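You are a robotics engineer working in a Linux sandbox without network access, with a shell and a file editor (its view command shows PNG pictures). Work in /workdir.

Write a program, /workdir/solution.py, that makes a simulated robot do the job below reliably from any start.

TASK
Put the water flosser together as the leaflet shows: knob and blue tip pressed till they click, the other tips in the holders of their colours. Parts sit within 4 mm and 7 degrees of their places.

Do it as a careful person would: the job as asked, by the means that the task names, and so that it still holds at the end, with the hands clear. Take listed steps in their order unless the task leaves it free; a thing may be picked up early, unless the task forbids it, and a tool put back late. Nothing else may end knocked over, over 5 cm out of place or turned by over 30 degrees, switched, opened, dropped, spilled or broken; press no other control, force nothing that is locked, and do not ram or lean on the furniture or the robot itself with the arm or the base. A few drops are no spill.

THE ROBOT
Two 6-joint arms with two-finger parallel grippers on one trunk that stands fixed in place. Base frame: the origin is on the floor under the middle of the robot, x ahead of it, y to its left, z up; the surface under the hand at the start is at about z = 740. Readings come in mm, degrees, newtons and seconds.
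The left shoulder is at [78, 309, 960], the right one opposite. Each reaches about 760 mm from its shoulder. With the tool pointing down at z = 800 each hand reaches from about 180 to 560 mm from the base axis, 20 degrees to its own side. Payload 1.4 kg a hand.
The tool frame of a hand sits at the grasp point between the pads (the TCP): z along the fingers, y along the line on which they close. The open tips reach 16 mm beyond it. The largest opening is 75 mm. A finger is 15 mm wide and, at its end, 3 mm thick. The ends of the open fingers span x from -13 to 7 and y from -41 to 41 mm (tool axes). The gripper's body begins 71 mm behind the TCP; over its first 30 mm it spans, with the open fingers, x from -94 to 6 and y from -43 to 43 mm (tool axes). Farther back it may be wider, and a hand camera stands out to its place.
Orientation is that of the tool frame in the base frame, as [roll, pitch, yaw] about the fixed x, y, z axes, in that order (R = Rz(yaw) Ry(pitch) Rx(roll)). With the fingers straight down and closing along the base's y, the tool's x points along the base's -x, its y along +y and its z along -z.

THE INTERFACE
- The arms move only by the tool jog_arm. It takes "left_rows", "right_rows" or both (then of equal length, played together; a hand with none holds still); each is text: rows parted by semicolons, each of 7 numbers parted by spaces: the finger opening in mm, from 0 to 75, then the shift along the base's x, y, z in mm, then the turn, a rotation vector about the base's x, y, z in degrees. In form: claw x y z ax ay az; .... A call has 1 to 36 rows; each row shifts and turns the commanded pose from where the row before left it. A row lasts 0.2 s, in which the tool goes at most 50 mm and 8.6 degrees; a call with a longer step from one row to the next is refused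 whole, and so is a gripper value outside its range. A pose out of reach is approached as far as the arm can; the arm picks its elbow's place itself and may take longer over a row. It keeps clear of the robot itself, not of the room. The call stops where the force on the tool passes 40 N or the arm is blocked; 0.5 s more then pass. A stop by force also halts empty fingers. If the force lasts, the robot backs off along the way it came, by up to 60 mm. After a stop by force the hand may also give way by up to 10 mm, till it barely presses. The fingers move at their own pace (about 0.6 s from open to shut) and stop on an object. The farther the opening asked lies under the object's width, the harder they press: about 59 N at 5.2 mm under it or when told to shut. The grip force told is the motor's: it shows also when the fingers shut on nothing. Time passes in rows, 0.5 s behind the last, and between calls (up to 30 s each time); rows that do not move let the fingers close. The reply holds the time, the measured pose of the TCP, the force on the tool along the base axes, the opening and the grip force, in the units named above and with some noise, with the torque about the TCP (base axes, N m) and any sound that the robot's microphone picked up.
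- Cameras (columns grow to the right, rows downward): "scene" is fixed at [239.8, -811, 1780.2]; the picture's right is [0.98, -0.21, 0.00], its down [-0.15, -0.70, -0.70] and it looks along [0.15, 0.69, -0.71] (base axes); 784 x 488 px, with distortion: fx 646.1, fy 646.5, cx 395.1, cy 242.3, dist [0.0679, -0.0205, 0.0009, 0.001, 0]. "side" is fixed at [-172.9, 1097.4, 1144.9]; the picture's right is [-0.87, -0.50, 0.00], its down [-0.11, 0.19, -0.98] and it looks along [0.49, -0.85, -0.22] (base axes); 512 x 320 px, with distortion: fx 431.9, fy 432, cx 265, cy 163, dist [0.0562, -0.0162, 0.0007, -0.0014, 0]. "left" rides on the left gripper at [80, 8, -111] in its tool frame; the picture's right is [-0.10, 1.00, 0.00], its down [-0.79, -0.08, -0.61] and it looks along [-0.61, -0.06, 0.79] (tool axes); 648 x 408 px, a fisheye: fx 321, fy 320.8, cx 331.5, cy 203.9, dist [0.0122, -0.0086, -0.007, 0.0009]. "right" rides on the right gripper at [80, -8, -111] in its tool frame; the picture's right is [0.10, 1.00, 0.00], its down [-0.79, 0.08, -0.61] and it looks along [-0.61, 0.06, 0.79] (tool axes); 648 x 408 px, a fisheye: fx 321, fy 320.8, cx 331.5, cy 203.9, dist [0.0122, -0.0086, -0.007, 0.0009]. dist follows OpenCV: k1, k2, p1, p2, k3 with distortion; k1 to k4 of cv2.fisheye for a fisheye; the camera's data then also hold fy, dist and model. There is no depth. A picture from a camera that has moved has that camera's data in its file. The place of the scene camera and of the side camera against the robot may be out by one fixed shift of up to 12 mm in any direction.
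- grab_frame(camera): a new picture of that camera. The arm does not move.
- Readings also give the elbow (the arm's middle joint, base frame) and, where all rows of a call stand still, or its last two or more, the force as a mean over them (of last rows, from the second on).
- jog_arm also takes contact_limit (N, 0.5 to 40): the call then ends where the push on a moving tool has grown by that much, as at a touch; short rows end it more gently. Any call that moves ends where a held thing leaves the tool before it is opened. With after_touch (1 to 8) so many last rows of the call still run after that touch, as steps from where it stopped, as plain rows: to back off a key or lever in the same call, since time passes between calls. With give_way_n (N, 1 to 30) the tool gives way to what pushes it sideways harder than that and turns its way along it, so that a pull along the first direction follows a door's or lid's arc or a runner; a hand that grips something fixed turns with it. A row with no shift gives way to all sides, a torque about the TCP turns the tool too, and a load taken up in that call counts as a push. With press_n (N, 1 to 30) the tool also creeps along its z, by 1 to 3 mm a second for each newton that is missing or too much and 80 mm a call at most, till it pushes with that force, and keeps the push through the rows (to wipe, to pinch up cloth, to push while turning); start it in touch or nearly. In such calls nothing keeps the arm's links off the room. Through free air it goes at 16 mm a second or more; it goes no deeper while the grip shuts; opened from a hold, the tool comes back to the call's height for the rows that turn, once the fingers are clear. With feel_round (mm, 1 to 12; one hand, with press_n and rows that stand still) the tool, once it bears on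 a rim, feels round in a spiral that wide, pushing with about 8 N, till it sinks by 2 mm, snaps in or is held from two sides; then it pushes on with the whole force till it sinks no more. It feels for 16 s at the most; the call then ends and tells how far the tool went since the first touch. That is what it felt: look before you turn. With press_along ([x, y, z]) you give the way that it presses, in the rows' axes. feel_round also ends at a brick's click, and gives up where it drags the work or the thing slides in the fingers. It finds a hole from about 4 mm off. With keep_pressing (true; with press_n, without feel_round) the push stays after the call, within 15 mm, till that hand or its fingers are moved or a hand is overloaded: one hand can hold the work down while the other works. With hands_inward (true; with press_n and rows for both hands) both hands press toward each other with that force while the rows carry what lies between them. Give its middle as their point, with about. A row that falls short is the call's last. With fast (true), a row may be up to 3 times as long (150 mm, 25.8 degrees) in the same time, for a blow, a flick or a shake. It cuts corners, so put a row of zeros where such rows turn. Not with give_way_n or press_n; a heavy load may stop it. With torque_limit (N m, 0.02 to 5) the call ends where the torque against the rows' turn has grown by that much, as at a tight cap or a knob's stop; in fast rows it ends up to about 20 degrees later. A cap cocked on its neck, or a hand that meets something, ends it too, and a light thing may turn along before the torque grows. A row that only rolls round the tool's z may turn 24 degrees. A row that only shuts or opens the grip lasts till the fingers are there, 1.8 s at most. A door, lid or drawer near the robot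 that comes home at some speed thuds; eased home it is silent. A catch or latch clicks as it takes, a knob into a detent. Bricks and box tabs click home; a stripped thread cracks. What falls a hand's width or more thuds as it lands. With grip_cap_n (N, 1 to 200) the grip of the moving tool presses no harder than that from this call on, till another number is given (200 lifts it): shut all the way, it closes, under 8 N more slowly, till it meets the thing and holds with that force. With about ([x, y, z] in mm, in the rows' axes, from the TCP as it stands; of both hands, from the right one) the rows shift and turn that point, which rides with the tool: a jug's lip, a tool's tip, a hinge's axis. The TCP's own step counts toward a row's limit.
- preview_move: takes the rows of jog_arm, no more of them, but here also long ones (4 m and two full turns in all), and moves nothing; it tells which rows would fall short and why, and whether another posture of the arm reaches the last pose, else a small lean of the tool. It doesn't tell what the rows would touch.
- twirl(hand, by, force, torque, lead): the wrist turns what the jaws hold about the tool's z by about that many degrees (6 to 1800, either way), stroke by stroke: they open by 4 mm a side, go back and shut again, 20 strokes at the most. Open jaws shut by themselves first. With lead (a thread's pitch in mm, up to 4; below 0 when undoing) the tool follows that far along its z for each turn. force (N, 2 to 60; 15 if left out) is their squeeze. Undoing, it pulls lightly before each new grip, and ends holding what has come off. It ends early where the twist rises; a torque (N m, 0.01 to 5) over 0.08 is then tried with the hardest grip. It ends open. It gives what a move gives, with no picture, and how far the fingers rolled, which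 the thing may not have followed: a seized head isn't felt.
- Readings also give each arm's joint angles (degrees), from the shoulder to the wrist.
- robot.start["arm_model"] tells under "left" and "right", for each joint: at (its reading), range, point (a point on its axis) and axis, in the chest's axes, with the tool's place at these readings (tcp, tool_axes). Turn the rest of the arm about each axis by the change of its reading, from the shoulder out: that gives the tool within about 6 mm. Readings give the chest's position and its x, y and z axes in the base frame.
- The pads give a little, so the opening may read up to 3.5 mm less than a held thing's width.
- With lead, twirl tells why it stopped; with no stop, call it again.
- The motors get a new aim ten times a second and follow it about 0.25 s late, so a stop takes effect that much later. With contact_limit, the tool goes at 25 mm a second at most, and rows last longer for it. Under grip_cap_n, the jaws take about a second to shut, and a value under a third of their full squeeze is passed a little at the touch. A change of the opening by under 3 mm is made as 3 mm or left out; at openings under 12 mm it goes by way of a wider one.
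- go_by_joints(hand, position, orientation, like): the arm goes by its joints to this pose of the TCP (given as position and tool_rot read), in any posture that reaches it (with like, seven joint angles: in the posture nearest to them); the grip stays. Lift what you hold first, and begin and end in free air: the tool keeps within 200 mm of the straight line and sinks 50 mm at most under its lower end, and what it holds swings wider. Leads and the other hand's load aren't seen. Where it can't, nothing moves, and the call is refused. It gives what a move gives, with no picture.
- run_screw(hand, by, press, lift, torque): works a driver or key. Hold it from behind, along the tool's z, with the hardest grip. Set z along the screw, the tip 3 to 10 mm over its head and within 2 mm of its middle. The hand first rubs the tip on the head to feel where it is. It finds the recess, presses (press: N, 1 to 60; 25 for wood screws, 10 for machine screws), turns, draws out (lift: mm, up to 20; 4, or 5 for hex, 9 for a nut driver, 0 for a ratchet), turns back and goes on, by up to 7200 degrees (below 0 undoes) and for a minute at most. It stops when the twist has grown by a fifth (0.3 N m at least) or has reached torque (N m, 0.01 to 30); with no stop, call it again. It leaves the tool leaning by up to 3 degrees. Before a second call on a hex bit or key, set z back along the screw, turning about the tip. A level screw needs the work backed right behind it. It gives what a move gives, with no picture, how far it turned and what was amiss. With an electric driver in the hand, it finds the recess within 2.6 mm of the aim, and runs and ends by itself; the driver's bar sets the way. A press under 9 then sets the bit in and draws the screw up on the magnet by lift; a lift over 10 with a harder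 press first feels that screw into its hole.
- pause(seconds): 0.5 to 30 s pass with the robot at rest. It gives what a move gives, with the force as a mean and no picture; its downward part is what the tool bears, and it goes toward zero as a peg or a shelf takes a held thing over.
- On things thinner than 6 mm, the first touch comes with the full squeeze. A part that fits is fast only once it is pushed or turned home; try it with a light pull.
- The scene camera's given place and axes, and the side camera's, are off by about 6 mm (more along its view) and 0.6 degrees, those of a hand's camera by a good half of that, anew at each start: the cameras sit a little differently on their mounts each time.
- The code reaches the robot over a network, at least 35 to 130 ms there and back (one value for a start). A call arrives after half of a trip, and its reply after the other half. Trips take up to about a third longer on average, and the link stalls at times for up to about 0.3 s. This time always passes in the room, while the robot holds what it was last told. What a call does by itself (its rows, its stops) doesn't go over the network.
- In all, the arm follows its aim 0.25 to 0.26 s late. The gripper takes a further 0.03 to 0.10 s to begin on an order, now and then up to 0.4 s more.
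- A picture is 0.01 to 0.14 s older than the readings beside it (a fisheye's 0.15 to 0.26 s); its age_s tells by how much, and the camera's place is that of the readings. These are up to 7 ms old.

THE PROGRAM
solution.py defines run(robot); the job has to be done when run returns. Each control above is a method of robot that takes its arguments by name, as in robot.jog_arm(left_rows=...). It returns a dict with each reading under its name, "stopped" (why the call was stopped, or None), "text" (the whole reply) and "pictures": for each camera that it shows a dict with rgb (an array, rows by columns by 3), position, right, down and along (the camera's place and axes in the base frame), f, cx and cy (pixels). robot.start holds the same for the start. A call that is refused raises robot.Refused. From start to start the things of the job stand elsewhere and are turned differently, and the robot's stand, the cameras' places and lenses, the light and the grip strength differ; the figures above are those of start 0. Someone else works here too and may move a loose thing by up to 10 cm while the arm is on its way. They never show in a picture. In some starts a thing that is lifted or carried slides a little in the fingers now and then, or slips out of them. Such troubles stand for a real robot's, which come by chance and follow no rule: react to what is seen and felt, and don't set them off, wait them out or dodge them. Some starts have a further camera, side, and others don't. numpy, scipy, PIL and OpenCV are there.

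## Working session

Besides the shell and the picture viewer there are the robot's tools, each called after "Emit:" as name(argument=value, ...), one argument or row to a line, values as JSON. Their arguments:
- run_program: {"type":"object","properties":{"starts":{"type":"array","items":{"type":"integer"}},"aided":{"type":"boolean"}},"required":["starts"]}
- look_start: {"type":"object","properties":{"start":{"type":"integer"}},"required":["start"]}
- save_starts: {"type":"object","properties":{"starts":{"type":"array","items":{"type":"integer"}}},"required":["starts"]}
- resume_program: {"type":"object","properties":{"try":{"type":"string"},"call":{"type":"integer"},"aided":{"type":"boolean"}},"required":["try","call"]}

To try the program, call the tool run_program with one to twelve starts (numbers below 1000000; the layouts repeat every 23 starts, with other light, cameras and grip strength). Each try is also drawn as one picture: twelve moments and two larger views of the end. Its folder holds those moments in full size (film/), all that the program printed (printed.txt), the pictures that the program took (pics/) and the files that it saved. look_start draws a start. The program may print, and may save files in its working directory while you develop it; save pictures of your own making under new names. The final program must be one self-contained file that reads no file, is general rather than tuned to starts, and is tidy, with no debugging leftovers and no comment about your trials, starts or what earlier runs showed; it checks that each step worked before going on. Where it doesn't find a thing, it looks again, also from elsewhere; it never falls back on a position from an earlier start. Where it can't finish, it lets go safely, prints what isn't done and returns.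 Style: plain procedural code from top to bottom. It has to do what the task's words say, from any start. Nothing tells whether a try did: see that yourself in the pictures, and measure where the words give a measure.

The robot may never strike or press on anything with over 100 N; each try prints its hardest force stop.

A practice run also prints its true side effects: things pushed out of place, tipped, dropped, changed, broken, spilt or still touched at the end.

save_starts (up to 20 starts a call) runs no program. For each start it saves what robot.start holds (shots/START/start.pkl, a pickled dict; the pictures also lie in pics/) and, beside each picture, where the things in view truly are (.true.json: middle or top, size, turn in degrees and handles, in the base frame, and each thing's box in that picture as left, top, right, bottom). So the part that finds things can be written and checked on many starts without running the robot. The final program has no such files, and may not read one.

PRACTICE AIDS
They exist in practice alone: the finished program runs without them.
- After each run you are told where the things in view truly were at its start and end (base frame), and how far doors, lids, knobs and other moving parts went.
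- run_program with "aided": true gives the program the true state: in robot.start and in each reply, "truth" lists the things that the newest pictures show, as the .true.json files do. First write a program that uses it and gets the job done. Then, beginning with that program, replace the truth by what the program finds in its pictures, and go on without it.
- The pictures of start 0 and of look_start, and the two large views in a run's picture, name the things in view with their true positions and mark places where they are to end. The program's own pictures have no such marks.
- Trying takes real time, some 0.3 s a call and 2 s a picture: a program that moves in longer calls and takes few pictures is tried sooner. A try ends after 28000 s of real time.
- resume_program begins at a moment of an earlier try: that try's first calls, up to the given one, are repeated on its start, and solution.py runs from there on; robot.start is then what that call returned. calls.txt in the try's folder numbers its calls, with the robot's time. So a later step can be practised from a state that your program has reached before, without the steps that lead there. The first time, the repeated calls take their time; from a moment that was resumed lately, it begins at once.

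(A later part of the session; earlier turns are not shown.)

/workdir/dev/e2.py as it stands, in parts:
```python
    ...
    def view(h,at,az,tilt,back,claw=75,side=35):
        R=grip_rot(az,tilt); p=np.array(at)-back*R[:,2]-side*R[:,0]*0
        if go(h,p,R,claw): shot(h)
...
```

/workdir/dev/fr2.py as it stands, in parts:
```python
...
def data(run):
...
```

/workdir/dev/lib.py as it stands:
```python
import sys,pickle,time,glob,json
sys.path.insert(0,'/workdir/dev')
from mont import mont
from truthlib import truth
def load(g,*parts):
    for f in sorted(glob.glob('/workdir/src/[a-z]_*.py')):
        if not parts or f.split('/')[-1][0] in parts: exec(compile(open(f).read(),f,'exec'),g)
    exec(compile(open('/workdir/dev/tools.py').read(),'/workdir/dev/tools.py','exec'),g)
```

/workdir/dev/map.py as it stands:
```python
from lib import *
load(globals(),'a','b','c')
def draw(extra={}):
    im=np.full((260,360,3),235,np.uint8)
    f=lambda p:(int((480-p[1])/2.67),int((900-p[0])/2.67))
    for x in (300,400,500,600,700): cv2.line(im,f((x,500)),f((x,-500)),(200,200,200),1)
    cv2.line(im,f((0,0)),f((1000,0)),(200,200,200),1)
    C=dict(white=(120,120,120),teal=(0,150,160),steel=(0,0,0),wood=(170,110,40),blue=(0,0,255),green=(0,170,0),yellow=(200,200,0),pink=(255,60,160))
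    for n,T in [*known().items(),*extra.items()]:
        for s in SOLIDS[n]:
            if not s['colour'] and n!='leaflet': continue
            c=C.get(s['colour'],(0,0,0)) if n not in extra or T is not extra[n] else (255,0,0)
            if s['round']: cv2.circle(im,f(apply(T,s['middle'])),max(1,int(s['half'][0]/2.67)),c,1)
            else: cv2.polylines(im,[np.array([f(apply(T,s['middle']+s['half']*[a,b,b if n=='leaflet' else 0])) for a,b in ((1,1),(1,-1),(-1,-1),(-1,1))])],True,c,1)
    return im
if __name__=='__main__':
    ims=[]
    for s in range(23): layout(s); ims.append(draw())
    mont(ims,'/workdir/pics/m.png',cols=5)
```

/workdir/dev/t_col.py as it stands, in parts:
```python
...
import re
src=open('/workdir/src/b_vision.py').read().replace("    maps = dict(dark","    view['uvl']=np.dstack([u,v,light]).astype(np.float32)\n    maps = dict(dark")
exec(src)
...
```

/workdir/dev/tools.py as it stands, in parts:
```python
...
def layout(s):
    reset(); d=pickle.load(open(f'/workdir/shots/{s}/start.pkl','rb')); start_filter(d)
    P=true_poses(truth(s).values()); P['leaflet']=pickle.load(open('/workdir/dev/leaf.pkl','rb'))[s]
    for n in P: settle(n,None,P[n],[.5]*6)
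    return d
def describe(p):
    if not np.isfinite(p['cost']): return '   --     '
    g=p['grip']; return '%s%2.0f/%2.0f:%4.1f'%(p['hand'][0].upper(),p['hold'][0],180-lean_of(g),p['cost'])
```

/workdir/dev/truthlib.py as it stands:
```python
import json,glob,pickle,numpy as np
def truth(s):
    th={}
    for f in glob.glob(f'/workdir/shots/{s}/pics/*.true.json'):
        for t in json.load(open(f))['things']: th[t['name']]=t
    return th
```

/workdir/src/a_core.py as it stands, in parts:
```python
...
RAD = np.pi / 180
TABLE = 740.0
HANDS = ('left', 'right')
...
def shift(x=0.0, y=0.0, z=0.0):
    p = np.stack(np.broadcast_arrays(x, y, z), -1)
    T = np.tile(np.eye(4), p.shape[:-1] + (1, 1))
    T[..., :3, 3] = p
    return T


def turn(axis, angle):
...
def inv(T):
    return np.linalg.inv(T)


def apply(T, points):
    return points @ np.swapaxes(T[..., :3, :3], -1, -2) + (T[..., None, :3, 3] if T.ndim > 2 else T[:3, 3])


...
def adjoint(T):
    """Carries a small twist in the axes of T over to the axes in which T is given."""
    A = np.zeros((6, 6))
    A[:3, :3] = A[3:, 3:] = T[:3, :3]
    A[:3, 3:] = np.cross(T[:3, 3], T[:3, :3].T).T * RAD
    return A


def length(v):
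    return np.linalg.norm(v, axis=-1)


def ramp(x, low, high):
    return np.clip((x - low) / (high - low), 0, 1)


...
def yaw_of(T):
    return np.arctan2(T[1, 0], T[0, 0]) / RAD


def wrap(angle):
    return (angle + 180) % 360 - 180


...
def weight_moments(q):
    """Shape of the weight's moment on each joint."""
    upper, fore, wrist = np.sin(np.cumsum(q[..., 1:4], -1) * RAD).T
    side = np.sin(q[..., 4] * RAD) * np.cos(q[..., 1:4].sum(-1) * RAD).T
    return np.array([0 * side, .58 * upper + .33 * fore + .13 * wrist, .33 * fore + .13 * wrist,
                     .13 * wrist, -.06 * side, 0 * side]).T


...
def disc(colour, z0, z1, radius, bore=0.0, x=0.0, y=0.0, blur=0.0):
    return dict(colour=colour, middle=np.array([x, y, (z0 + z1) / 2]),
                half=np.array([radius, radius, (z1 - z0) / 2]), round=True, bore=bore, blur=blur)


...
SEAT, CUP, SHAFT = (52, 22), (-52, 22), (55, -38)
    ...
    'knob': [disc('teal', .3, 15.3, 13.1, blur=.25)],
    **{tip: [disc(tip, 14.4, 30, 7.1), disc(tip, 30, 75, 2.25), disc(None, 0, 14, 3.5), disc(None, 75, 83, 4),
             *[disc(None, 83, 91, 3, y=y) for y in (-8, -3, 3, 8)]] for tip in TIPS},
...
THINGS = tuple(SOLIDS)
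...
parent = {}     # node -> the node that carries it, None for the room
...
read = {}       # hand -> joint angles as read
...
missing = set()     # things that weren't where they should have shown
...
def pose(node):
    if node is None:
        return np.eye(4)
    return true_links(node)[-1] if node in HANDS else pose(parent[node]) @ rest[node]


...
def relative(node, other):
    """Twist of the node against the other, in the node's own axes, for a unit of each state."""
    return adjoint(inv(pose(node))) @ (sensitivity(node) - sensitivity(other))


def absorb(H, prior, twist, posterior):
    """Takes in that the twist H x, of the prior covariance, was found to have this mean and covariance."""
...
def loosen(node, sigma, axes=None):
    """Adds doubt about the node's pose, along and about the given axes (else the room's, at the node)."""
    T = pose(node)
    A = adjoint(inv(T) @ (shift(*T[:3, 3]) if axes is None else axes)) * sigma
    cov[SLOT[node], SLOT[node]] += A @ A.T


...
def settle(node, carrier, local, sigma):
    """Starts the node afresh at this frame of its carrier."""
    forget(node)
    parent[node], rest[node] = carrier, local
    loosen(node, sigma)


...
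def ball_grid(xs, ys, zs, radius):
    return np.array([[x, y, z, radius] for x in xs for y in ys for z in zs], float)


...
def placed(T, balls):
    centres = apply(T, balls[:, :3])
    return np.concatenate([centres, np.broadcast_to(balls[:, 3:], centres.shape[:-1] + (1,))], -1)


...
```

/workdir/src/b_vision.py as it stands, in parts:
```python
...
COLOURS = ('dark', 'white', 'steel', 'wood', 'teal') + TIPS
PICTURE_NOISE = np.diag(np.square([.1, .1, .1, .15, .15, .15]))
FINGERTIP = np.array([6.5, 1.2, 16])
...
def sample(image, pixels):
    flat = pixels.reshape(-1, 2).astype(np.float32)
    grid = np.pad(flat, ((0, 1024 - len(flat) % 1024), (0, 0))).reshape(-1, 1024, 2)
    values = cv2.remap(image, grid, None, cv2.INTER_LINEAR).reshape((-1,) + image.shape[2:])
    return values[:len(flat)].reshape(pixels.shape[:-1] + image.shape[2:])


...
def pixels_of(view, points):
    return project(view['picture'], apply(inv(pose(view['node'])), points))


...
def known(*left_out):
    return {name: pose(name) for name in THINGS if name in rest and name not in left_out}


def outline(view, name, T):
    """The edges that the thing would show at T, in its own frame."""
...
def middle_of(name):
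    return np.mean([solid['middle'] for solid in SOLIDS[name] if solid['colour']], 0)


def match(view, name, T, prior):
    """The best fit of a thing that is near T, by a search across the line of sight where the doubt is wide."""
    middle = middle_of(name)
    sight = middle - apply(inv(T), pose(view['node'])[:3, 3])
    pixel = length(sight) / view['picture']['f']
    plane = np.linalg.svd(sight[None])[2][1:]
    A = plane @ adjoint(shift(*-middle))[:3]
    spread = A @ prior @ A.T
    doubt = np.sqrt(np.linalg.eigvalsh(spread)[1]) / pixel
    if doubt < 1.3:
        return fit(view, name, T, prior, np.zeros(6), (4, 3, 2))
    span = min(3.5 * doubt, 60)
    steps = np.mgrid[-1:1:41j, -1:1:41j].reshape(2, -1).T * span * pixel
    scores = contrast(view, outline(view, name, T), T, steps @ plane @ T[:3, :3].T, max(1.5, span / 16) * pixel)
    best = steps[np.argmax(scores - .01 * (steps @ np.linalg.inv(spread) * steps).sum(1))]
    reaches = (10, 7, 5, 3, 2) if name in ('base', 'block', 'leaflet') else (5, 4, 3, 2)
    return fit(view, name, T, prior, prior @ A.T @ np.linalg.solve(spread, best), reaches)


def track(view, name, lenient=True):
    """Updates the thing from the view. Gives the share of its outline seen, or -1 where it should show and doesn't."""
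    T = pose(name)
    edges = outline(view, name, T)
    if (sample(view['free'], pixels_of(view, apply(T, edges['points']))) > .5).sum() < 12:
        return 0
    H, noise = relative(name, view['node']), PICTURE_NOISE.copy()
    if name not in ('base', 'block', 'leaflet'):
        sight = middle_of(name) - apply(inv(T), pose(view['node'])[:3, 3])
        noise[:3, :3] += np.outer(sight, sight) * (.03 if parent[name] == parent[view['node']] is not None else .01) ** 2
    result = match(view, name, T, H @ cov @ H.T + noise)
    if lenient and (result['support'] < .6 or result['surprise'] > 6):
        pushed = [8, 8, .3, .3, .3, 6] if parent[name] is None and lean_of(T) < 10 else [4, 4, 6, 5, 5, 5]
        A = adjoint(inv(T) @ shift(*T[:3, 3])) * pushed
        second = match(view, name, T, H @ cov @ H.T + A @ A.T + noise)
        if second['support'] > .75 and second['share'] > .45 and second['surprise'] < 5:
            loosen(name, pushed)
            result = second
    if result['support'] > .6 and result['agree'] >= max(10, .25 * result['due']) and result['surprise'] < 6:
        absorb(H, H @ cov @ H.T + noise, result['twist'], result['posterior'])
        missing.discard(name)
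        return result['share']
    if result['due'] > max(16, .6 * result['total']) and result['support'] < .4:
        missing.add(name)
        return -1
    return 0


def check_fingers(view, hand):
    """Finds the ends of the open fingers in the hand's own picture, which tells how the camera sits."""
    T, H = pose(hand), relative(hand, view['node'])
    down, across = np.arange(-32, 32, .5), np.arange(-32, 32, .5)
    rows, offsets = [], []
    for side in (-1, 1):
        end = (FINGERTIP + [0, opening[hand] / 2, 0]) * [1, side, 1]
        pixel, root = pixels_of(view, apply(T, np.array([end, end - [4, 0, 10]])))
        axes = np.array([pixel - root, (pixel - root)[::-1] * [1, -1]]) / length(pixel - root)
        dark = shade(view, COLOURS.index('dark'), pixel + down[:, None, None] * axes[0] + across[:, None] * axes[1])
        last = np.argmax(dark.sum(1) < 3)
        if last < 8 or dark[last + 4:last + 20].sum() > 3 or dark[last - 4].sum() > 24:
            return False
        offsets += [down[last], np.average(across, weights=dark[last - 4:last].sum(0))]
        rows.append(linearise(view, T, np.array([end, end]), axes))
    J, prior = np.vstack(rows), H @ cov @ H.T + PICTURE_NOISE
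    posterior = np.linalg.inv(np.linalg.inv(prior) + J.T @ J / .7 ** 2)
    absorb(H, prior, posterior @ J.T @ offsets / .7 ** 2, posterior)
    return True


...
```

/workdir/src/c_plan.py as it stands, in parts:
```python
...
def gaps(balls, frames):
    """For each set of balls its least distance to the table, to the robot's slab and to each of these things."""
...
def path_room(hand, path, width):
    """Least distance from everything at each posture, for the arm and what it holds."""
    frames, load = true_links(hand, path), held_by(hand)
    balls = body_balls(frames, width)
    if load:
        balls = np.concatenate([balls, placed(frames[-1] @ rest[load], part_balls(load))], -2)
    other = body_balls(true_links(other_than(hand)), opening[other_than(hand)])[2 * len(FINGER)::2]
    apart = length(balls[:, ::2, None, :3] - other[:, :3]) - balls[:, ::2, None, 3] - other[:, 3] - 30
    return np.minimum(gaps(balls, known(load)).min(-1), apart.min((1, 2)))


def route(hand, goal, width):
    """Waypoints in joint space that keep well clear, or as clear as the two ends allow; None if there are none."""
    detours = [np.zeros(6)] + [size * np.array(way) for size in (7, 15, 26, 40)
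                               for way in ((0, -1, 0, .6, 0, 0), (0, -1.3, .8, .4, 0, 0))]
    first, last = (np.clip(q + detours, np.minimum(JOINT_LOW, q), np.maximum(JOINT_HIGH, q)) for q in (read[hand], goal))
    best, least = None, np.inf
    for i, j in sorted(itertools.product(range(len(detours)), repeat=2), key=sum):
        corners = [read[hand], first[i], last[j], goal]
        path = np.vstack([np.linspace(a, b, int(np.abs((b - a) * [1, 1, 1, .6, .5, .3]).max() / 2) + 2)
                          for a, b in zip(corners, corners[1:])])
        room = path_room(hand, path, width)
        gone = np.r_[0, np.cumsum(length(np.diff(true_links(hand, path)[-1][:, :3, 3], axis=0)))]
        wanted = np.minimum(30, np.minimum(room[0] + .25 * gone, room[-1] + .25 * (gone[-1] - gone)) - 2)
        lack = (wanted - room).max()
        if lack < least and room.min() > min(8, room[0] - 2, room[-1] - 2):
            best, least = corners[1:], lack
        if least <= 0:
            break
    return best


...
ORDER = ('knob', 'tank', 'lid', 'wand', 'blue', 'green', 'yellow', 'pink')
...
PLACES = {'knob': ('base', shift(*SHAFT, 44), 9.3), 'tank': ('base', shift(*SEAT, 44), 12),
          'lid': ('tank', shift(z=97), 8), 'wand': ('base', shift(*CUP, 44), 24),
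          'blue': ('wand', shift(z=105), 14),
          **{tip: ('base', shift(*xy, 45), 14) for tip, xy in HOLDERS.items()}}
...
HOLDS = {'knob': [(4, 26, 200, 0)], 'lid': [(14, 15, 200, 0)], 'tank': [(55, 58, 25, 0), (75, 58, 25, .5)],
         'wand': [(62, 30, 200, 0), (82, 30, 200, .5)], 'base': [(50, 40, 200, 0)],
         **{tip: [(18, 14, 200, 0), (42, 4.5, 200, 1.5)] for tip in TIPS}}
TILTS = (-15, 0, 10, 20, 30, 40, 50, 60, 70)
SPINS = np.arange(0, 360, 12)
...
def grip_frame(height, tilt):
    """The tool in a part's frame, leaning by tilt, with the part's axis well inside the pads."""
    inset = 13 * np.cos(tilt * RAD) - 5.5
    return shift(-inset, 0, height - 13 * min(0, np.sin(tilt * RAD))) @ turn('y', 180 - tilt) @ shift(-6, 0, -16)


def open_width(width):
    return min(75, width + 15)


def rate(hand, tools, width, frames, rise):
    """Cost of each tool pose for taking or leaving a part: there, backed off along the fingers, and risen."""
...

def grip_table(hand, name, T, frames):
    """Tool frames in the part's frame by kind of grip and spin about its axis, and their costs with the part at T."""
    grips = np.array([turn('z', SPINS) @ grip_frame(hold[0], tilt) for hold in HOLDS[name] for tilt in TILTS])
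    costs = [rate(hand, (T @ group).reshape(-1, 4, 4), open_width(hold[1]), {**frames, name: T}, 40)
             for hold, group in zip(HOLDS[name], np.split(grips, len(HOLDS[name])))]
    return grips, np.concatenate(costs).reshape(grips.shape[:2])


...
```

View /workdir/pics/m.png

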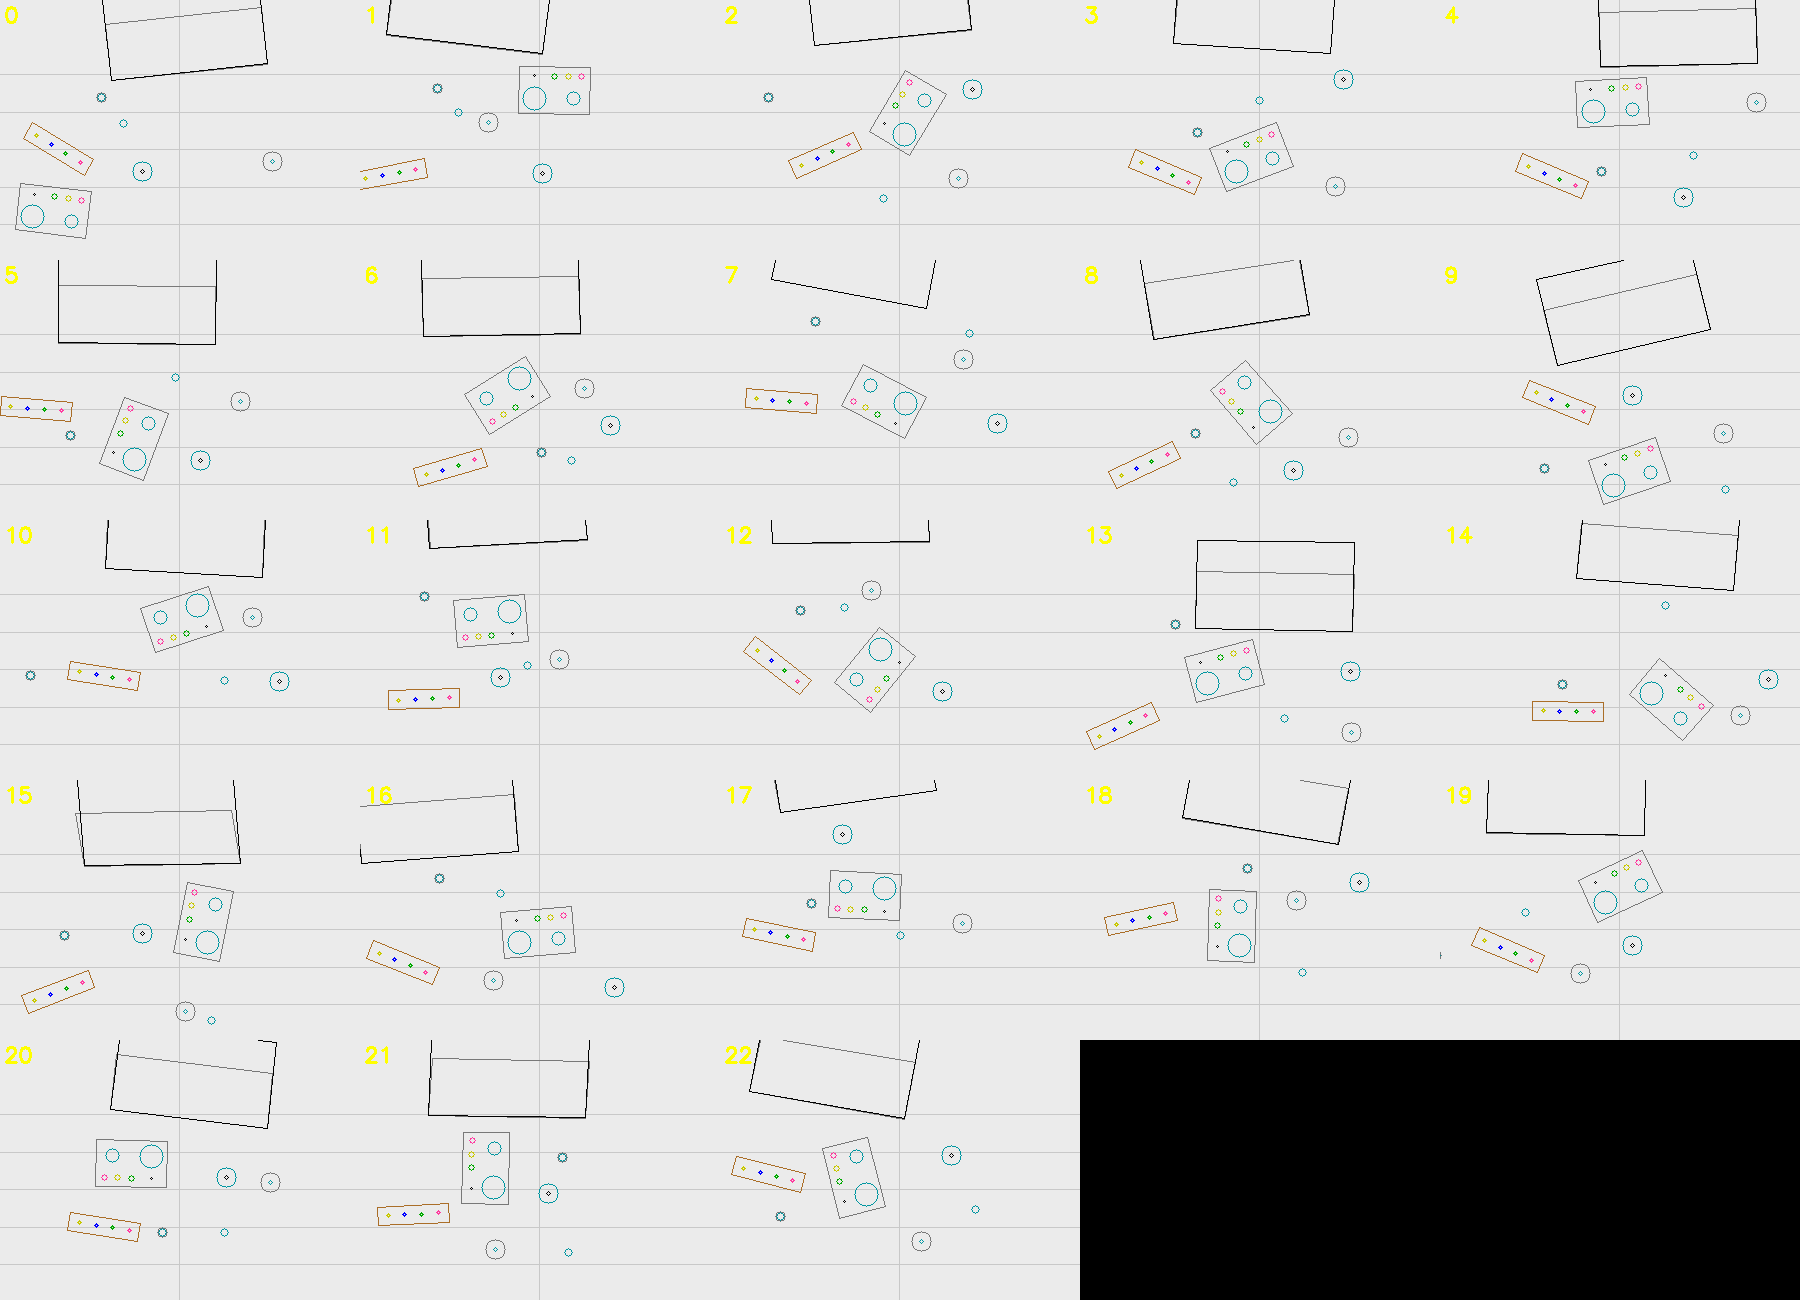

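```bash
cd /workdir && cat > dev/fr3.py <<'E'
from fr2 import *
import os
os.chdir('/workdir')
for run in (14,9):
  D=data(run)
  for h in HANDS:
   for j in range(6):
    R=[]
    for d in D:
        p=d['path'][:,j]
        if d['h']!=h or len(p)<5 or d['gf']>5: continue
        dd=np.diff(p); dd=dd[np.abs(dd)>.01]
        if not len(dd): continue
        s=np.sign(dd[-1]); k=len(dd)
        while k>0 and np.sign(dd[k-1])==s: k-=1
        if abs(dd[k:].sum())>2.5 and abs(d['now'][j]-d['before'][j])>.5: R.append((s,abs(weight_moments(d['now'])[j]),abs(dd[-1]),p[-1]-d['now'][j]))
    if len(R)<8: continue
    s,G,v,lag=np.array(R).T
    A=np.c_[1+0*s,s,s*G,s*v]; x=np.linalg.lstsq(np.r_[A,np.diag([0,0,.01,.01])],np.r_[lag,0,0,0,0],rcond=None)[0]
    print(run,h,j,len(R),'const, fric, fric*G, fric*v',x,'rms %.2f'%np.std(lag-A@x),'G',G.min().round(2),G.max().round(2))
E
python dev/fr3.py
cat > /tmp/a.py <<'E'
import sys; sys.path.insert(0,'/workdir/dev')
from fr2 import *
for d in data(14):
    p=d['path']
    if len(p)==5 and d['i']<130 and np.abs(p[2]-p[1]).max()>.5: print(d['i'],'mid',(p[1]-d['before'])[[1,3,4]],'pulse',(p[2]-p[1])[[1,3,4]],'end',(p[3]-p[1])[[1,3,4]],'moved',(d['now']-d['before'])[:5])
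E
python /tmp/a.py | head -48
```

```text
14 left 1 29 const, fric, fric*G, fric*v [-0.05  0.69  1.46 -0.16] rms 0.31 G 0.22 0.94
14 left 2 20 const, fric, fric*G, fric*v [-0.36 -1.97  8.09  0.03] rms 0.23 G 0.31 0.41
14 left 3 19 const, fric, fric*G, fric*v [0.02 0.99 1.65 0.05] rms 0.27 G 0.01 0.09
14 right 1 9 const, fric, fric*G, fric*v [-0.08  0.2   2.14 -0.08] rms 0.04 G 0.34 0.77
14 right 2 9 const, fric, fric*G, fric*v [-0.21  1.56 -1.96 -0.02] rms 0.19 G 0.26 0.43
19 mid [ 0.48 -0.06  0.02] pulse [0.   1.65 2.18] end [-0.    0.15  0.57] moved [ 0.2  -0.11  0.07  0.12  0.63]
20 mid [ 0.48 -0.06  0.02] pulse [ 2.08 -0.    2.43] end [0.1  0.   0.61] moved [ 0.11  0.03  0.07 -0.08  0.81]
21 mid [ 0.48 -0.06  0.02] pulse [0.   0.   1.96] end [0.  0.  0.3] moved [-0.05 -0.02  0.02 -0.05  0.39]
23 mid [ 0.48 -0.06  0.02] pulse [ 0.    0.   -2.38] end [ 0.    0.   -0.69] moved [ 0.02  0.01 -0.02  0.03 -0.6 ]
24 mid [ 0.48 -0.06  0.02] pulse [ 0.    0.   -1.91] end [ 0.    0.   -0.21] moved [ 0.    0.05 -0.08  0.1  -0.21]
35 mid [ 0.96 -1.06  0.06] pulse [ 0.56 -0.71  0.  ] end [ 1.11 -1.43 -0.74] moved [-0.31  0.68  0.74 -1.22 -0.17]
38 mid [-0.18 -0.1   0.06] pulse [ 3.49 -1.5  -0.  ] end [ 0.8  -0.06 -0.  ] moved [ 0.05  0.51  0.23 -0.25  0.08]
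39 mid [-0.18 -0.1   0.06] pulse [ 3.09 -1.34  1.59] end [ 0.36 -0.06  0.06] moved [-0.05  0.12 -0.03  0.01  0.08]
40 mid [-0.18 -0.09  0.06] pulse [ 3.32 -1.52 -1.82] end [ 0.29 -0.05 -0.11] moved [ 0.02  0.14 -0.1  -0.35 -0.29]
41 mid [-0.18 -0.1   0.06] pulse [3.56 1.91 1.73] end [0.22 0.24 0.14] moved [ 0.05  0.97 -0.07  0.4   0.31]
42 mid [-0.18 -0.1   0.06] pulse [-2.63 -0.   -0.  ] end [-0.42  0.   -0.  ] moved [ 0.03 -0.17  0.28 -0.21 -0.02]
43 mid [-0.18 -0.1   0.06] pulse [-2.94 -0.    1.56] end [-0.4 -0.   0.1] moved [ 0.03 -0.09  0.14 -0.35  0.31]
44 mid [-0.18 -0.1   0.06] pulse [-3.25  1.62 -1.59] end [-0.38  0.11 -0.06] moved [-0.05 -0.03  0.16 -0.03 -0.18]
45 mid [-0.18 -0.1   0.06] pulse [-3.67 -0.    0.  ] end [-0.42 -0.    0.  ] moved [ 0.08 -0.42  0.57 -0.04 -0.01]
46 mid [-0.18 -0.1   0.06] pulse [-3.66 -1.68  1.47] end [-0.31 -0.3   0.15] moved [ 0.03 -0.69  0.47 -0.68  0.12]
47 mid [-0.18 -0.1   0.06] pulse [-0.   -1.15  1.54] end [-0.   -0.14  0.13] moved [-0.09  0.01 -0.02  0.01  0.3 ]
48 mid [-0.18 -0.1   0.06] pulse [ 0.   -1.45 -1.8 ] end [-0.   -0.13 -0.24] moved [-0.07  0.01 -0.03 -0.18 -0.32]
49 mid [-0.18 -0.1   0.06] pulse [-0.   -0.   -1.69] end [ 0.    0.   -0.17] moved [-0.05 -0.02  0.02 -0.   -0.48]
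50 mid [-0.18 -0.1   0.06] pulse [0.   0.   1.35] end [0.   0.   0.09] moved [ 0.06 -0.    0.03 -0.02  0.28]
52 mid [-0.18 -0.1   0.06] pulse [ 0.    1.84 -1.42] end [ 0.    0.07 -0.15] moved [-0.01  0.05 -0.06  0.32 -0.1 ]
53 mid [-0.18 -0.1   0.05] pulse [ 0.   -1.43 -1.44] end [ 0.   -0.12 -0.09] moved [-0.04 -0.01 -0.01  0.01 -0.18]
54 mid [-0.18 -0.1   0.06] pulse [-0.   -1.73  0.  ] end [ 0.   -0.13 -0.  ] moved [ 0.02  0.   -0.    0.   -0.03]
55 mid [-0.18 -0.1   0.06] pulse [-0.   -2.01 -0.  ] end [-0.   -0.13 -0.  ] moved [ 0.    0.02 -0.07 -0.35  0.  ]
56 mid [-0.18 -0.1   0.06] pulse [ 0.    1.77 -0.  ] end [-0.    0.16 -0.  ] moved [ 0.02 -0.03  0.05 -0.02  0.01]
57 mid [-0.18 -0.1   0.05] pulse [0.   2.09 1.14] end [-0.    0.14  0.06] moved [ 0.04  0.08 -0.16  0.18  0.11]
58 mid [-0.18 -0.1   0.05] pulse [-0.    2.05  1.11] end [-0.    0.11  0.06] moved [ 0.07 -0.1   0.24  0.36  0.12]
59 mid [-0.18 -0.1   0.05] pulse [-0.   -2.14  1.18] end [-0.   -0.31  0.12] moved [-0.06  0.1  -0.2  -0.3  -0.02]
61 mid [-0.19 -0.11  0.05] pulse [ 0.    1.73 -1.52] end [ 0.    0.04 -0.17] moved [-0.03  0.01 -0.02  0.01 -0.21]
62 mid [-0.19 -0.11  0.05] pulse [ 0.    1.9  -1.39] end [ 0.    0.05 -0.07] moved [ 0.05 -0.02  0.02  0.19  0.02]
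63 mid [-0.18 -0.11  0.05] pulse [ 0.   -1.93  0.  ] end [ 0.   -0.11 -0.  ] moved [-0.08 -0.09  0.14 -0.14 -0.03]
64 mid [-0.18 -0.11  0.05] pulse [-0.   -1.92 -1.68] end [-0.   -0.1  -0.11] moved [ 0.    0.01 -0.03  0.02 -0.2 ]
65 mid [-0.19 -0.11  0.05] pulse [-0.   -2.18  0.  ] end [-0.   -0.09  0.  ] moved [-0.02  0.03 -0.05 -0.19 -0.1 ]
66 mid [-0.19 -0.11  0.06] pulse [-0.    1.79  1.38] end [-0.    0.06  0.07] moved [ 0.08 -0.01  0.05  0.06  0.23]
67 mid [-0.19 -0.11  0.05] pulse [-0.   -0.    1.26] end [0.   0.   0.07] moved [ 0.01 -0.02  0.06 -0.04  0.2 ]
88 mid [0.11 0.07 0.1 ] pulse [ 2.97 -2.17  2.2 ] end [ 0.17 -0.12  0.68] moved [ 0.13  0.14 -0.09 -0.38  0.75]
89 mid [0.11 0.07 0.1 ] pulse [2.97 2.04 2.13] end [0.11 0.19 0.51] moved [-0.01  0.05 -0.13  0.12  0.4 ]
90 mid [0.11 0.07 0.1 ] pulse [3.19 2.2  1.96] end [0.12 0.19 0.22] moved [ 0.16  0.49 -0.02  0.18  0.58]
91 mid [0.11 0.07 0.1 ] pulse [-3.25 -0.    1.73] end [-0.21 -0.    0.24] moved [ 0.04  0.05 -0.16  0.14  0.36]
92 mid [0.11 0.07 0.1 ] pulse [-3.54 -0.   -0.  ] end [-0.2 -0.   0. ] moved [ 0.01  0.02 -0.55 -0.07  0.13]
93 mid [0.11 0.07 0.1 ] pulse [-0.    2.74  0.  ] end [-0.    0.45  0.  ] moved [-0.   -0.04 -0.06  0.6  -0.01]
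95 mid [0.11 0.07 0.1 ] pulse [ 0.    0.   -2.62] end [ 0.    0.   -0.68] moved [-0.02 -0.1   0.24 -0.19 -0.61]
96 mid [0.11 0.07 0.1 ] pulse [ 0.    0.   -2.31] end [ 0.  -0.  -0.3] moved [-0.04  0.09 -0.24  0.2  -0.57]
110 mid [-0.53 -0.56  0.02] pulse [ 3.14 -2.6   0.  ] end [ 0.28 -0.49  0.  ] moved [ 0.03 -0.04  0.03 -0.59  0.06]
111 mid [-0.53 -0.56  0.02] pulse [ 3.52 -2.05 -0.  ] end [ 0.3 -0.1 -0. ] moved [-0.01  0.08  0.02 -0.5  -0.02]
112 mid [-0.53 -0.56  0.02] pulse [ 3.6  2.4 -0. ] end [ 0.23  0.23 -0.  ] moved [-0.02 -0.01  0.02 -0.01 -0.01]
113 mid [-0.53 -0.56  0.02] pulse [3.6  2.74 0.  ] end [0.24 0.22 0.  ] moved [-0.01  0.18 -0.02  0.04 -0.02]
114 mid [-0.53 -0.56  0.02] pulse [-0.    3.06 -0.  ] end [-0.    0.21 -0.  ] moved [ 0.07 -0.05 -0.02  0.67  0.05]
115 mid [-0.53 -0.56  0.02] pulse [ 3.48 -1.98  1.48] end [ 0.16 -0.27  0.11] moved [-0.09  0.14  0.03 -0.47  0.06]Traceback (most recent call last):
  File "/workdir/dev/fr3.py", line 5, in <module>
    D=data(run)
  File "/workdir/dev/fr2.py", line 5, in data
    log,states,ev=pickle.load(open(glob.glob('runs/%03d*/log.pkl'%run)[0],'rb'))
    ^^^^^^^^^^^^^
ValueError: not enough values to unpack (expected 3, got 2)
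```

```bash
cd /workdir && cp -r src src_v1 && python - <<'E'
import re
p='src/a_core.py'; s=open(p).read()
s=s.replace("disc(tip, 30, 75, 2.25), disc(None, 0, 14, 3.5)","disc(tip, 30, 75, 2.25), disc(tip, 0, 14, 3.5)")
s=s.replace('''def wrap(angle):''','''def flat(T):
    """The pose set level on the table."""
    return shift(T[0, 3], T[1, 3], TABLE) @ turn('z', yaw_of(T))


def wrap(angle):''')
open(p,'w').write(s)

p='src/b_vision.py'; s=open(p).read()
a=s.index('def track('); b=s.index('def check_fingers')
s=s[:a]+'''def upset(name):
    """How far the thing may have moved unseen, and along and about which axes."""
    T = pose(name)
    if parent[name] in HANDS:
        tool = pose(parent[name])
        return [1.5, .3, 3.5, 1, 4, 2], shift(*tool[:3, 3]) @ turn('z', np.arctan2(-tool[0, 1], tool[1, 1]) / RAD)
    if parent[name] is None:
        return [8, 8, .3, .3, .3, 6], shift(*T[:3, 3])
    return [1, 1, 1.5, 2, 2, .1], shift(*T[:3, 3])


def track(view, name, lenient=True):
    """Updates the thing from the view. Gives the share of its outline seen, or -1 where it should show and doesn't."""
    T = pose(name)
    edges = outline(view, name, T)
    if (sample(view['free'], pixels_of(view, apply(T, edges['points']))) > .5).sum() < 12:
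        return 0
    H, noise, held = relative(name, view['node']), PICTURE_NOISE.copy(), parent[name] in HANDS
    if name not in FURNISHINGS:
        sight = middle_of(name) - apply(inv(T), pose(view['node'])[:3, 3])
        noise[:3, :3] += np.outer(sight, sight) * (.03 if held and parent[name] == parent[view['node']] else .01) ** 2
    result = match(view, name, T, H @ cov @ H.T + noise)
    if lenient and (result['support'] < .6 or result['surprise'] > (3.5 if held else 6)):
        sigma, axes = upset(name)
        A = adjoint(inv(T) @ axes) * sigma
        second = match(view, name, T, H @ cov @ H.T + A @ A.T + noise)
        if (second['support'] > max(.75, result['support'] - .05) and second['share'] > (.25 if held else .45)
                and second['surprise'] < (3.5 if held else 5)):
            loosen(name, sigma, axes)
            result = second
    if result['support'] > .6 and result['agree'] >= max(10, .25 * result['due']) and result['surprise'] < 6:
        absorb(H, H @ cov @ H.T + noise, result['twist'], result['posterior'])
        missing.discard(name)
        return result['share']
    if result['due'] > max(16, .6 * result['total']) and result['support'] < .4:
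        missing.add(name)
        return -1
    return 0


'''+s[b:]
s=s.replace("if name in ('base', 'block', 'leaflet') else (5, 4, 3, 2)","if name in FURNISHINGS else (5, 4, 3, 2)")
s=s.replace("PICTURE_NOISE = np.diag","FURNISHINGS = ('base', 'block', 'leaflet')\nPICTURE_NOISE = np.diag",1)
open(p,'w').write(s)

p='src/c_plan.py'; s=open(p).read()
s=s.replace('''    return np.minimum(gaps(balls, known(load)).min(-1), apart.min((1, 2)))''','''    return np.minimum(gaps(balls, known(load)).min(-1), apart.min((1, 2)))''')
s=s.replace('''        if lack < least and room.min() > min(8, room[0] - 2, room[-1] - 2):''','''        if lack < least and room[-1] > 0 and room.min() > min(8, room[0] - 2, room[-1] - 2):''')
a=s.index('def grip_table')
s=s[:a]+'''def grips_of(name):
    """Tool frames in the part's frame, by kind of grip and by spin about its axis, and a cost for each kind."""
    kinds = list(itertools.product(HOLDS[name], TILTS))
    grips = np.array([turn('z', SPINS) @ grip_frame(hold[0], tilt) for hold, tilt in kinds])
    return grips, np.array([hold[3] + ((tilt - 22) / 28) ** 2 for hold, tilt in kinds])


def grip_costs(hand, name, tools, frames):
    return np.concatenate([rate(hand, group.reshape(-1, 4, 4), open_width(hold[1]), frames, 40) for hold, group
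                           in zip(HOLDS[name], np.split(tools, len(HOLDS[name])))]).reshape(tools.shape[:2])


def plan_transfer(name, start, goal, frames):
    """The cheapest hand and grip with which the part can be taken at the start and left at the goal."""
    grips, liking = grips_of(name)
    best = dict(cost=np.inf)
    for hand in HANDS:
        taking = grip_costs(hand, name, start @ grips, {**frames, name: start})
        if np.isfinite(taking).any():
            costs = taking.min(1) + grip_costs(hand, name, goal @ grips, {**frames, name: goal}).min(1) + liking
            kind = costs.argmin()
            if costs[kind] < best['cost']:
                best = dict(cost=costs[kind], hand=hand, grip=grips[kind, taking[kind].argmin()],
                            hold=HOLDS[name][kind // len(TILTS)])
    return best


def place_of(name):
    return pose(PLACES[name][0]) @ PLACES[name][1]


# ---------------------------------------------------------------- where the base should stand

FLOOR_PLAN = np.mgrid[300:701:20, -300:401:20, -180:180:10].astype(float)     # x, y and yaw of the base
BASE_RIM = np.vstack([ball_grid(np.linspace(-84, 84, 9), [-52, 52], [14], 12),
                      ball_grid([-84, 84], np.linspace(-31, 31, 4), [14], 12)])
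front = []      # the least x at which a thing was found standing, up to which the table is sure to reach


def on_base(name):
    return name == 'base' or name in rest and on_base(parent[name])


def standing_at(spots):
    return shift(spots[..., 0], spots[..., 1], TABLE) @ turn('z', spots[..., 2])


def frames_with(base):
    """The frames of all things, were the base moved there with what it carries."""
    return {name: base @ inv(pose('base')) @ T if on_base(name) else T for name, T in known().items()}


def elbow_room(spots):
    """How far the base would be from the other things at each spot."""
    others = {name: T for name, T in known().items() if not on_base(name)}
    return gaps(placed(standing_at(spots), BASE_RIM), others)[..., 1:].min(-1)


def outlook(base, names):
    """Cost of putting these parts on one after another, were the base standing there."""
    frames, total = frames_with(base), 0
    for name in names:
        goal = frames[PLACES[name][0]] @ PLACES[name][1]
        cost = min(plan_transfer(name, frames[name], goal, frames)['cost'], 20)
        total += cost + 2 * max(0, cost - 7)
        frames[name] = goal
    return total


def spot_of(T):
    return np.array([T[0, 3], T[1, 3], yaw_of(T)])


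def base_ways(count):
    """Clear ways over the table to a few spots at which the base is near and turns its holders to the robot."""
    spots, here = np.moveaxis(FLOOR_PLAN, 0, -1), spot_of(pose('base'))
    room = np.array([elbow_room(row) for row in spots])
    toll = np.where((room > 14) & (spots[..., 0] > min(front[0] + 30, here[0] - 10)), 1 + 4 * ramp(room, 40, 14), np.inf)
    away = length(np.dstack([spots[..., :2] - here[:2], wrap(spots[..., 2:] - here[2]) * 2][:1] * 0 or [0]))
    return away
'''
s=s[:s.index('def base_ways')]+'''def apart(spots, spot):
    """How far the base's ends go from one spot to the other."""
    return np.hypot(length(spots[..., :2] - spot[:2]), 2 * wrap(spots[..., 2] - spot[2]))


def base_ways(count):
    """Clear ways over the table to a few spots at which the base is near and turns its holders to the robot."""
    spots, here = np.moveaxis(FLOOR_PLAN, 0, -1), spot_of(pose('base'))
    x, y, yaw = FLOOR_PLAN
    room = np.array([elbow_room(row) for row in spots])
    toll = np.where((room > 14) & (x > min(front[0] + 30, here[0] - 10)), 1 + 4 * ramp(room, 40, 14), np.inf)
    toll[[0, -1]] = toll[:, [0, -1]] = np.inf
    cost = np.where(apart(spots, here) < 30, toll + apart(spots, here) / 20, np.inf)
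    steps = list(itertools.product((-1, 1), range(3)))
    for _ in range(80):
        cost = np.minimum(cost, toll + np.min([np.roll(cost, way, axis) for way, axis in steps], 0))
    merit = ((x - 460) / 50) ** 2 + ((y - 60) / 70) ** 2 + (wrap(yaw + 85) / 35) ** 2 + 2 * ramp(room, 60, 20) + cost / 25
    ways = []
    while len(ways) < count and np.isfinite(merit.min()):
        cells = [np.unravel_index(merit.argmin(), merit.shape)]
        merit[apart(spots, spots[cells[0]]) < 70] = np.inf
        while apart(spots[cells[-1]], here) >= 30:
            around = [tuple((cells[-1] + way * np.eye(3, dtype=int)[axis]) % cost.shape) for way, axis in steps]
            cells.append(min(around, key=lambda cell: cost[cell]))
        ways.append(np.array([spots[cell] for cell in cells[::-1]]))
    return ways


def plan_stroke(way):
    """A hand and a grip on the cup with which the base can be drawn straight to a spot far along the way."""
    here, (grips, liking) = spot_of(pose('base')), grips_of('base')
    grips = shift(*CUP) @ grips
    for spot in way[::-2]:
        move = np.r_[spot[:2] - here[:2], wrap(spot[2] - here[2])]
        spots = here + np.linspace(0, 1, 17)[:, None] * move
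        room = elbow_room(spots)
        if apart(spot, here) > 25 and abs(move[2]) < 125 and room.min() > min(18, room[0] - 2, room[-1] - 2):
            path = standing_at(spots)
            costs = np.array([np.max([grip_costs(hand, 'base', T @ grips, frames_with(T)) for T in path[::4]], 0)
                              for hand in HANDS]) + liking[:, None]
            hand, kind, angle = np.unravel_index(costs.argmin(), costs.shape)
            if costs.min() < 9:
                return dict(cost=costs.min(), hand=HANDS[hand], grip=grips[kind, angle], hold=HOLDS['base'][0], path=path)
    return None
'''
open(p,'w').write(s)
E
cat > dev/t_drag.py <<'E'
from lib import *
load(globals(),'a','b','c')
import map as M
ims=[]
for s in map(int,sys.argv[1:]) if sys.argv[1:] else range(23):
    layout(s); t=time.time(); front[:]=[min(pose(n)[0,3] for n in THINGS)]; o='%2d '%s
    for i,n in enumerate(ORDER):
        if i<4:
            now=outlook(pose('base'),ORDER[i:]); ways=base_ways(4); c=[outlook(standing_at(w[-1]),ORDER[i:]) for w in ways]
            o+='\n   %s now %s %.0f: '%(n,spot_of(pose('base')).astype(int),now)+' '.join('%s %.0f'%(w[-1].astype(int),x) for w,x in zip(ways,c))
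            if c and min(c)<now-6:
                way=ways[np.argmin(c)]
                for _ in range(6):
                    k=apart(way,spot_of(pose('base'))).argmin(); p=plan_stroke(way[k:])
                    if not p: break
                    o+='\n        '+describe(p)+' -> %s'%spot_of(p['path'][-1]).astype(int); settle('base',None,p['path'][-1],[.5]*6)
        pl=describe(plan_transfer(n,pose(n),place_of(n),known())); settle(n,PLACES[n][0],PLACES[n][1],[.5]*6)
        o+=' | '+pl
    print(o,'%.0fs'%(time.time()-t),flush=True)
E
cd dev && python t_drag.py 1 3 5 20
```

```text
 1 
   knob now [659 -39  89] 243: [560 -20 -90] 40 [ 540  -60 -120] 40 [ 500 -120 -120] 40 [ 560 -100  -90] 41
        R50/50: 4.8 -> [620 -60 160]
        R50/50: 4.1 -> [ 580  -60 -120]
        R50/40: 1.6 -> [560 -20 -90] | L 4/40: 5.4
   tank now [560 -20 -90] 34: [560 -20 -90] 34 [ 540  -60 -120] 35 [ 500 -120 -120] 35 [ 560 -100  -90] 36 | R55/30: 2.4
   lid now [560 -20 -90] 32: [460  20 -60] 33 [460 -20 -90] 31 [460  80 -80] 31 [ 460   20 -120] 32 | L14/50: 5.8
   wand now [560 -20 -90] 26: [460  60 -90] 26 [460  20 -60] 29 [460 100 -60] 28 [460 -20 -90] 26 | L62/40: 2.5 | L42/40: 6.4 | L42/30: 5.7 | L18/50: 5.6 | L18/50: 5.9 34s
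 3 
   knob now [480  22 111] 92: [460   0 -90] 40 [ 460    0 -130] 41 [460   0 -50] 48 [ 520   20 -110] 48
        L50/30: 2.1 -> [ 460    0 -130]
        L50/20: 1.2 -> [460   0 -90] | R 4/50: 6.3
   tank now [460   0 -90] 34: [460   0 -90] 34 [480   0 -50] 41 [ 460    0 -130] 35 [ 520    0 -110] 35 | R55/40: 2.7
   lid now [460   0 -90] 31: [460   0 -90] 31 [480   0 -50] 38 [ 460    0 -130] 32 [ 520    0 -110] 32 | R14/30: 4.9
   wand now [460   0 -90] 26: [460   0 -90] 26 [480   0 -50] 34 [ 460    0 -130] 27 [ 520    0 -110] 27 | L82/20: 2.2 | L42/30: 5.9 | L42/30: 5.9 | L18/50: 5.5 | L18/50: 6.4 39s
 5 
   knob now [423 122 159] 72: [ 440  120 -100] 39 [440 100 -60] 41 [ 480  100 -130] 41 [480  60 -90] 39
        L50/20: 1.6 -> [480  60 -90] | L 4/30: 6.6
   tank now [480  60 -90] 32: [480  80 -70] 33 [ 480  100 -110] 34 [500  20 -90] 32 [420 120 -90] 35 | R55/30: 2.4
   lid now [480  60 -90] 30: [460  60 -90] 30 [460  20 -60] 32 [460 100 -60] 32 [500 120 -90] 30 | R14/30: 4.9
   wand now [480  60 -90] 25: [460  60 -90] 25 [460  20 -60] 28 [460 100 -60] 27 [ 460    0 -110] 26 | L82/20: 2.2 | L42/30: 5.8 | L42/30: 5.8 | L18/50: 5.4 | L18/50: 5.5 42s
20 
   knob now [569 129 -91] 41: [ 520   60 -100] 39 [ 520  140 -100] 40 [520  20 -70] 41 [540 100 -70] 41 | L 4/20: 4.8
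   tank now [569 129 -91] 36: [ 520   60 -100] 35 [ 520  140 -100] 35 [520  20 -70] 36 [540 100 -70] 36 | L55/40: 2.7
   lid now [569 129 -91] 33: [ 520   40 -100] 32 [ 520  120 -100] 32 [ 500  -40 -110] 32 [540 -20 -80] 33 | R14/50: 5.9
   wand now [569 129 -91] 27: [ 520   40 -100] 27 [ 520  120 -100] 27 [ 500  -40 -110] 27 [540 -20 -80] 28 | L82/30: 2.2 | L42/40: 5.8 | L42/30: 5.4 | L42/40: 6.9 | L42/40: 6.9 45s
```

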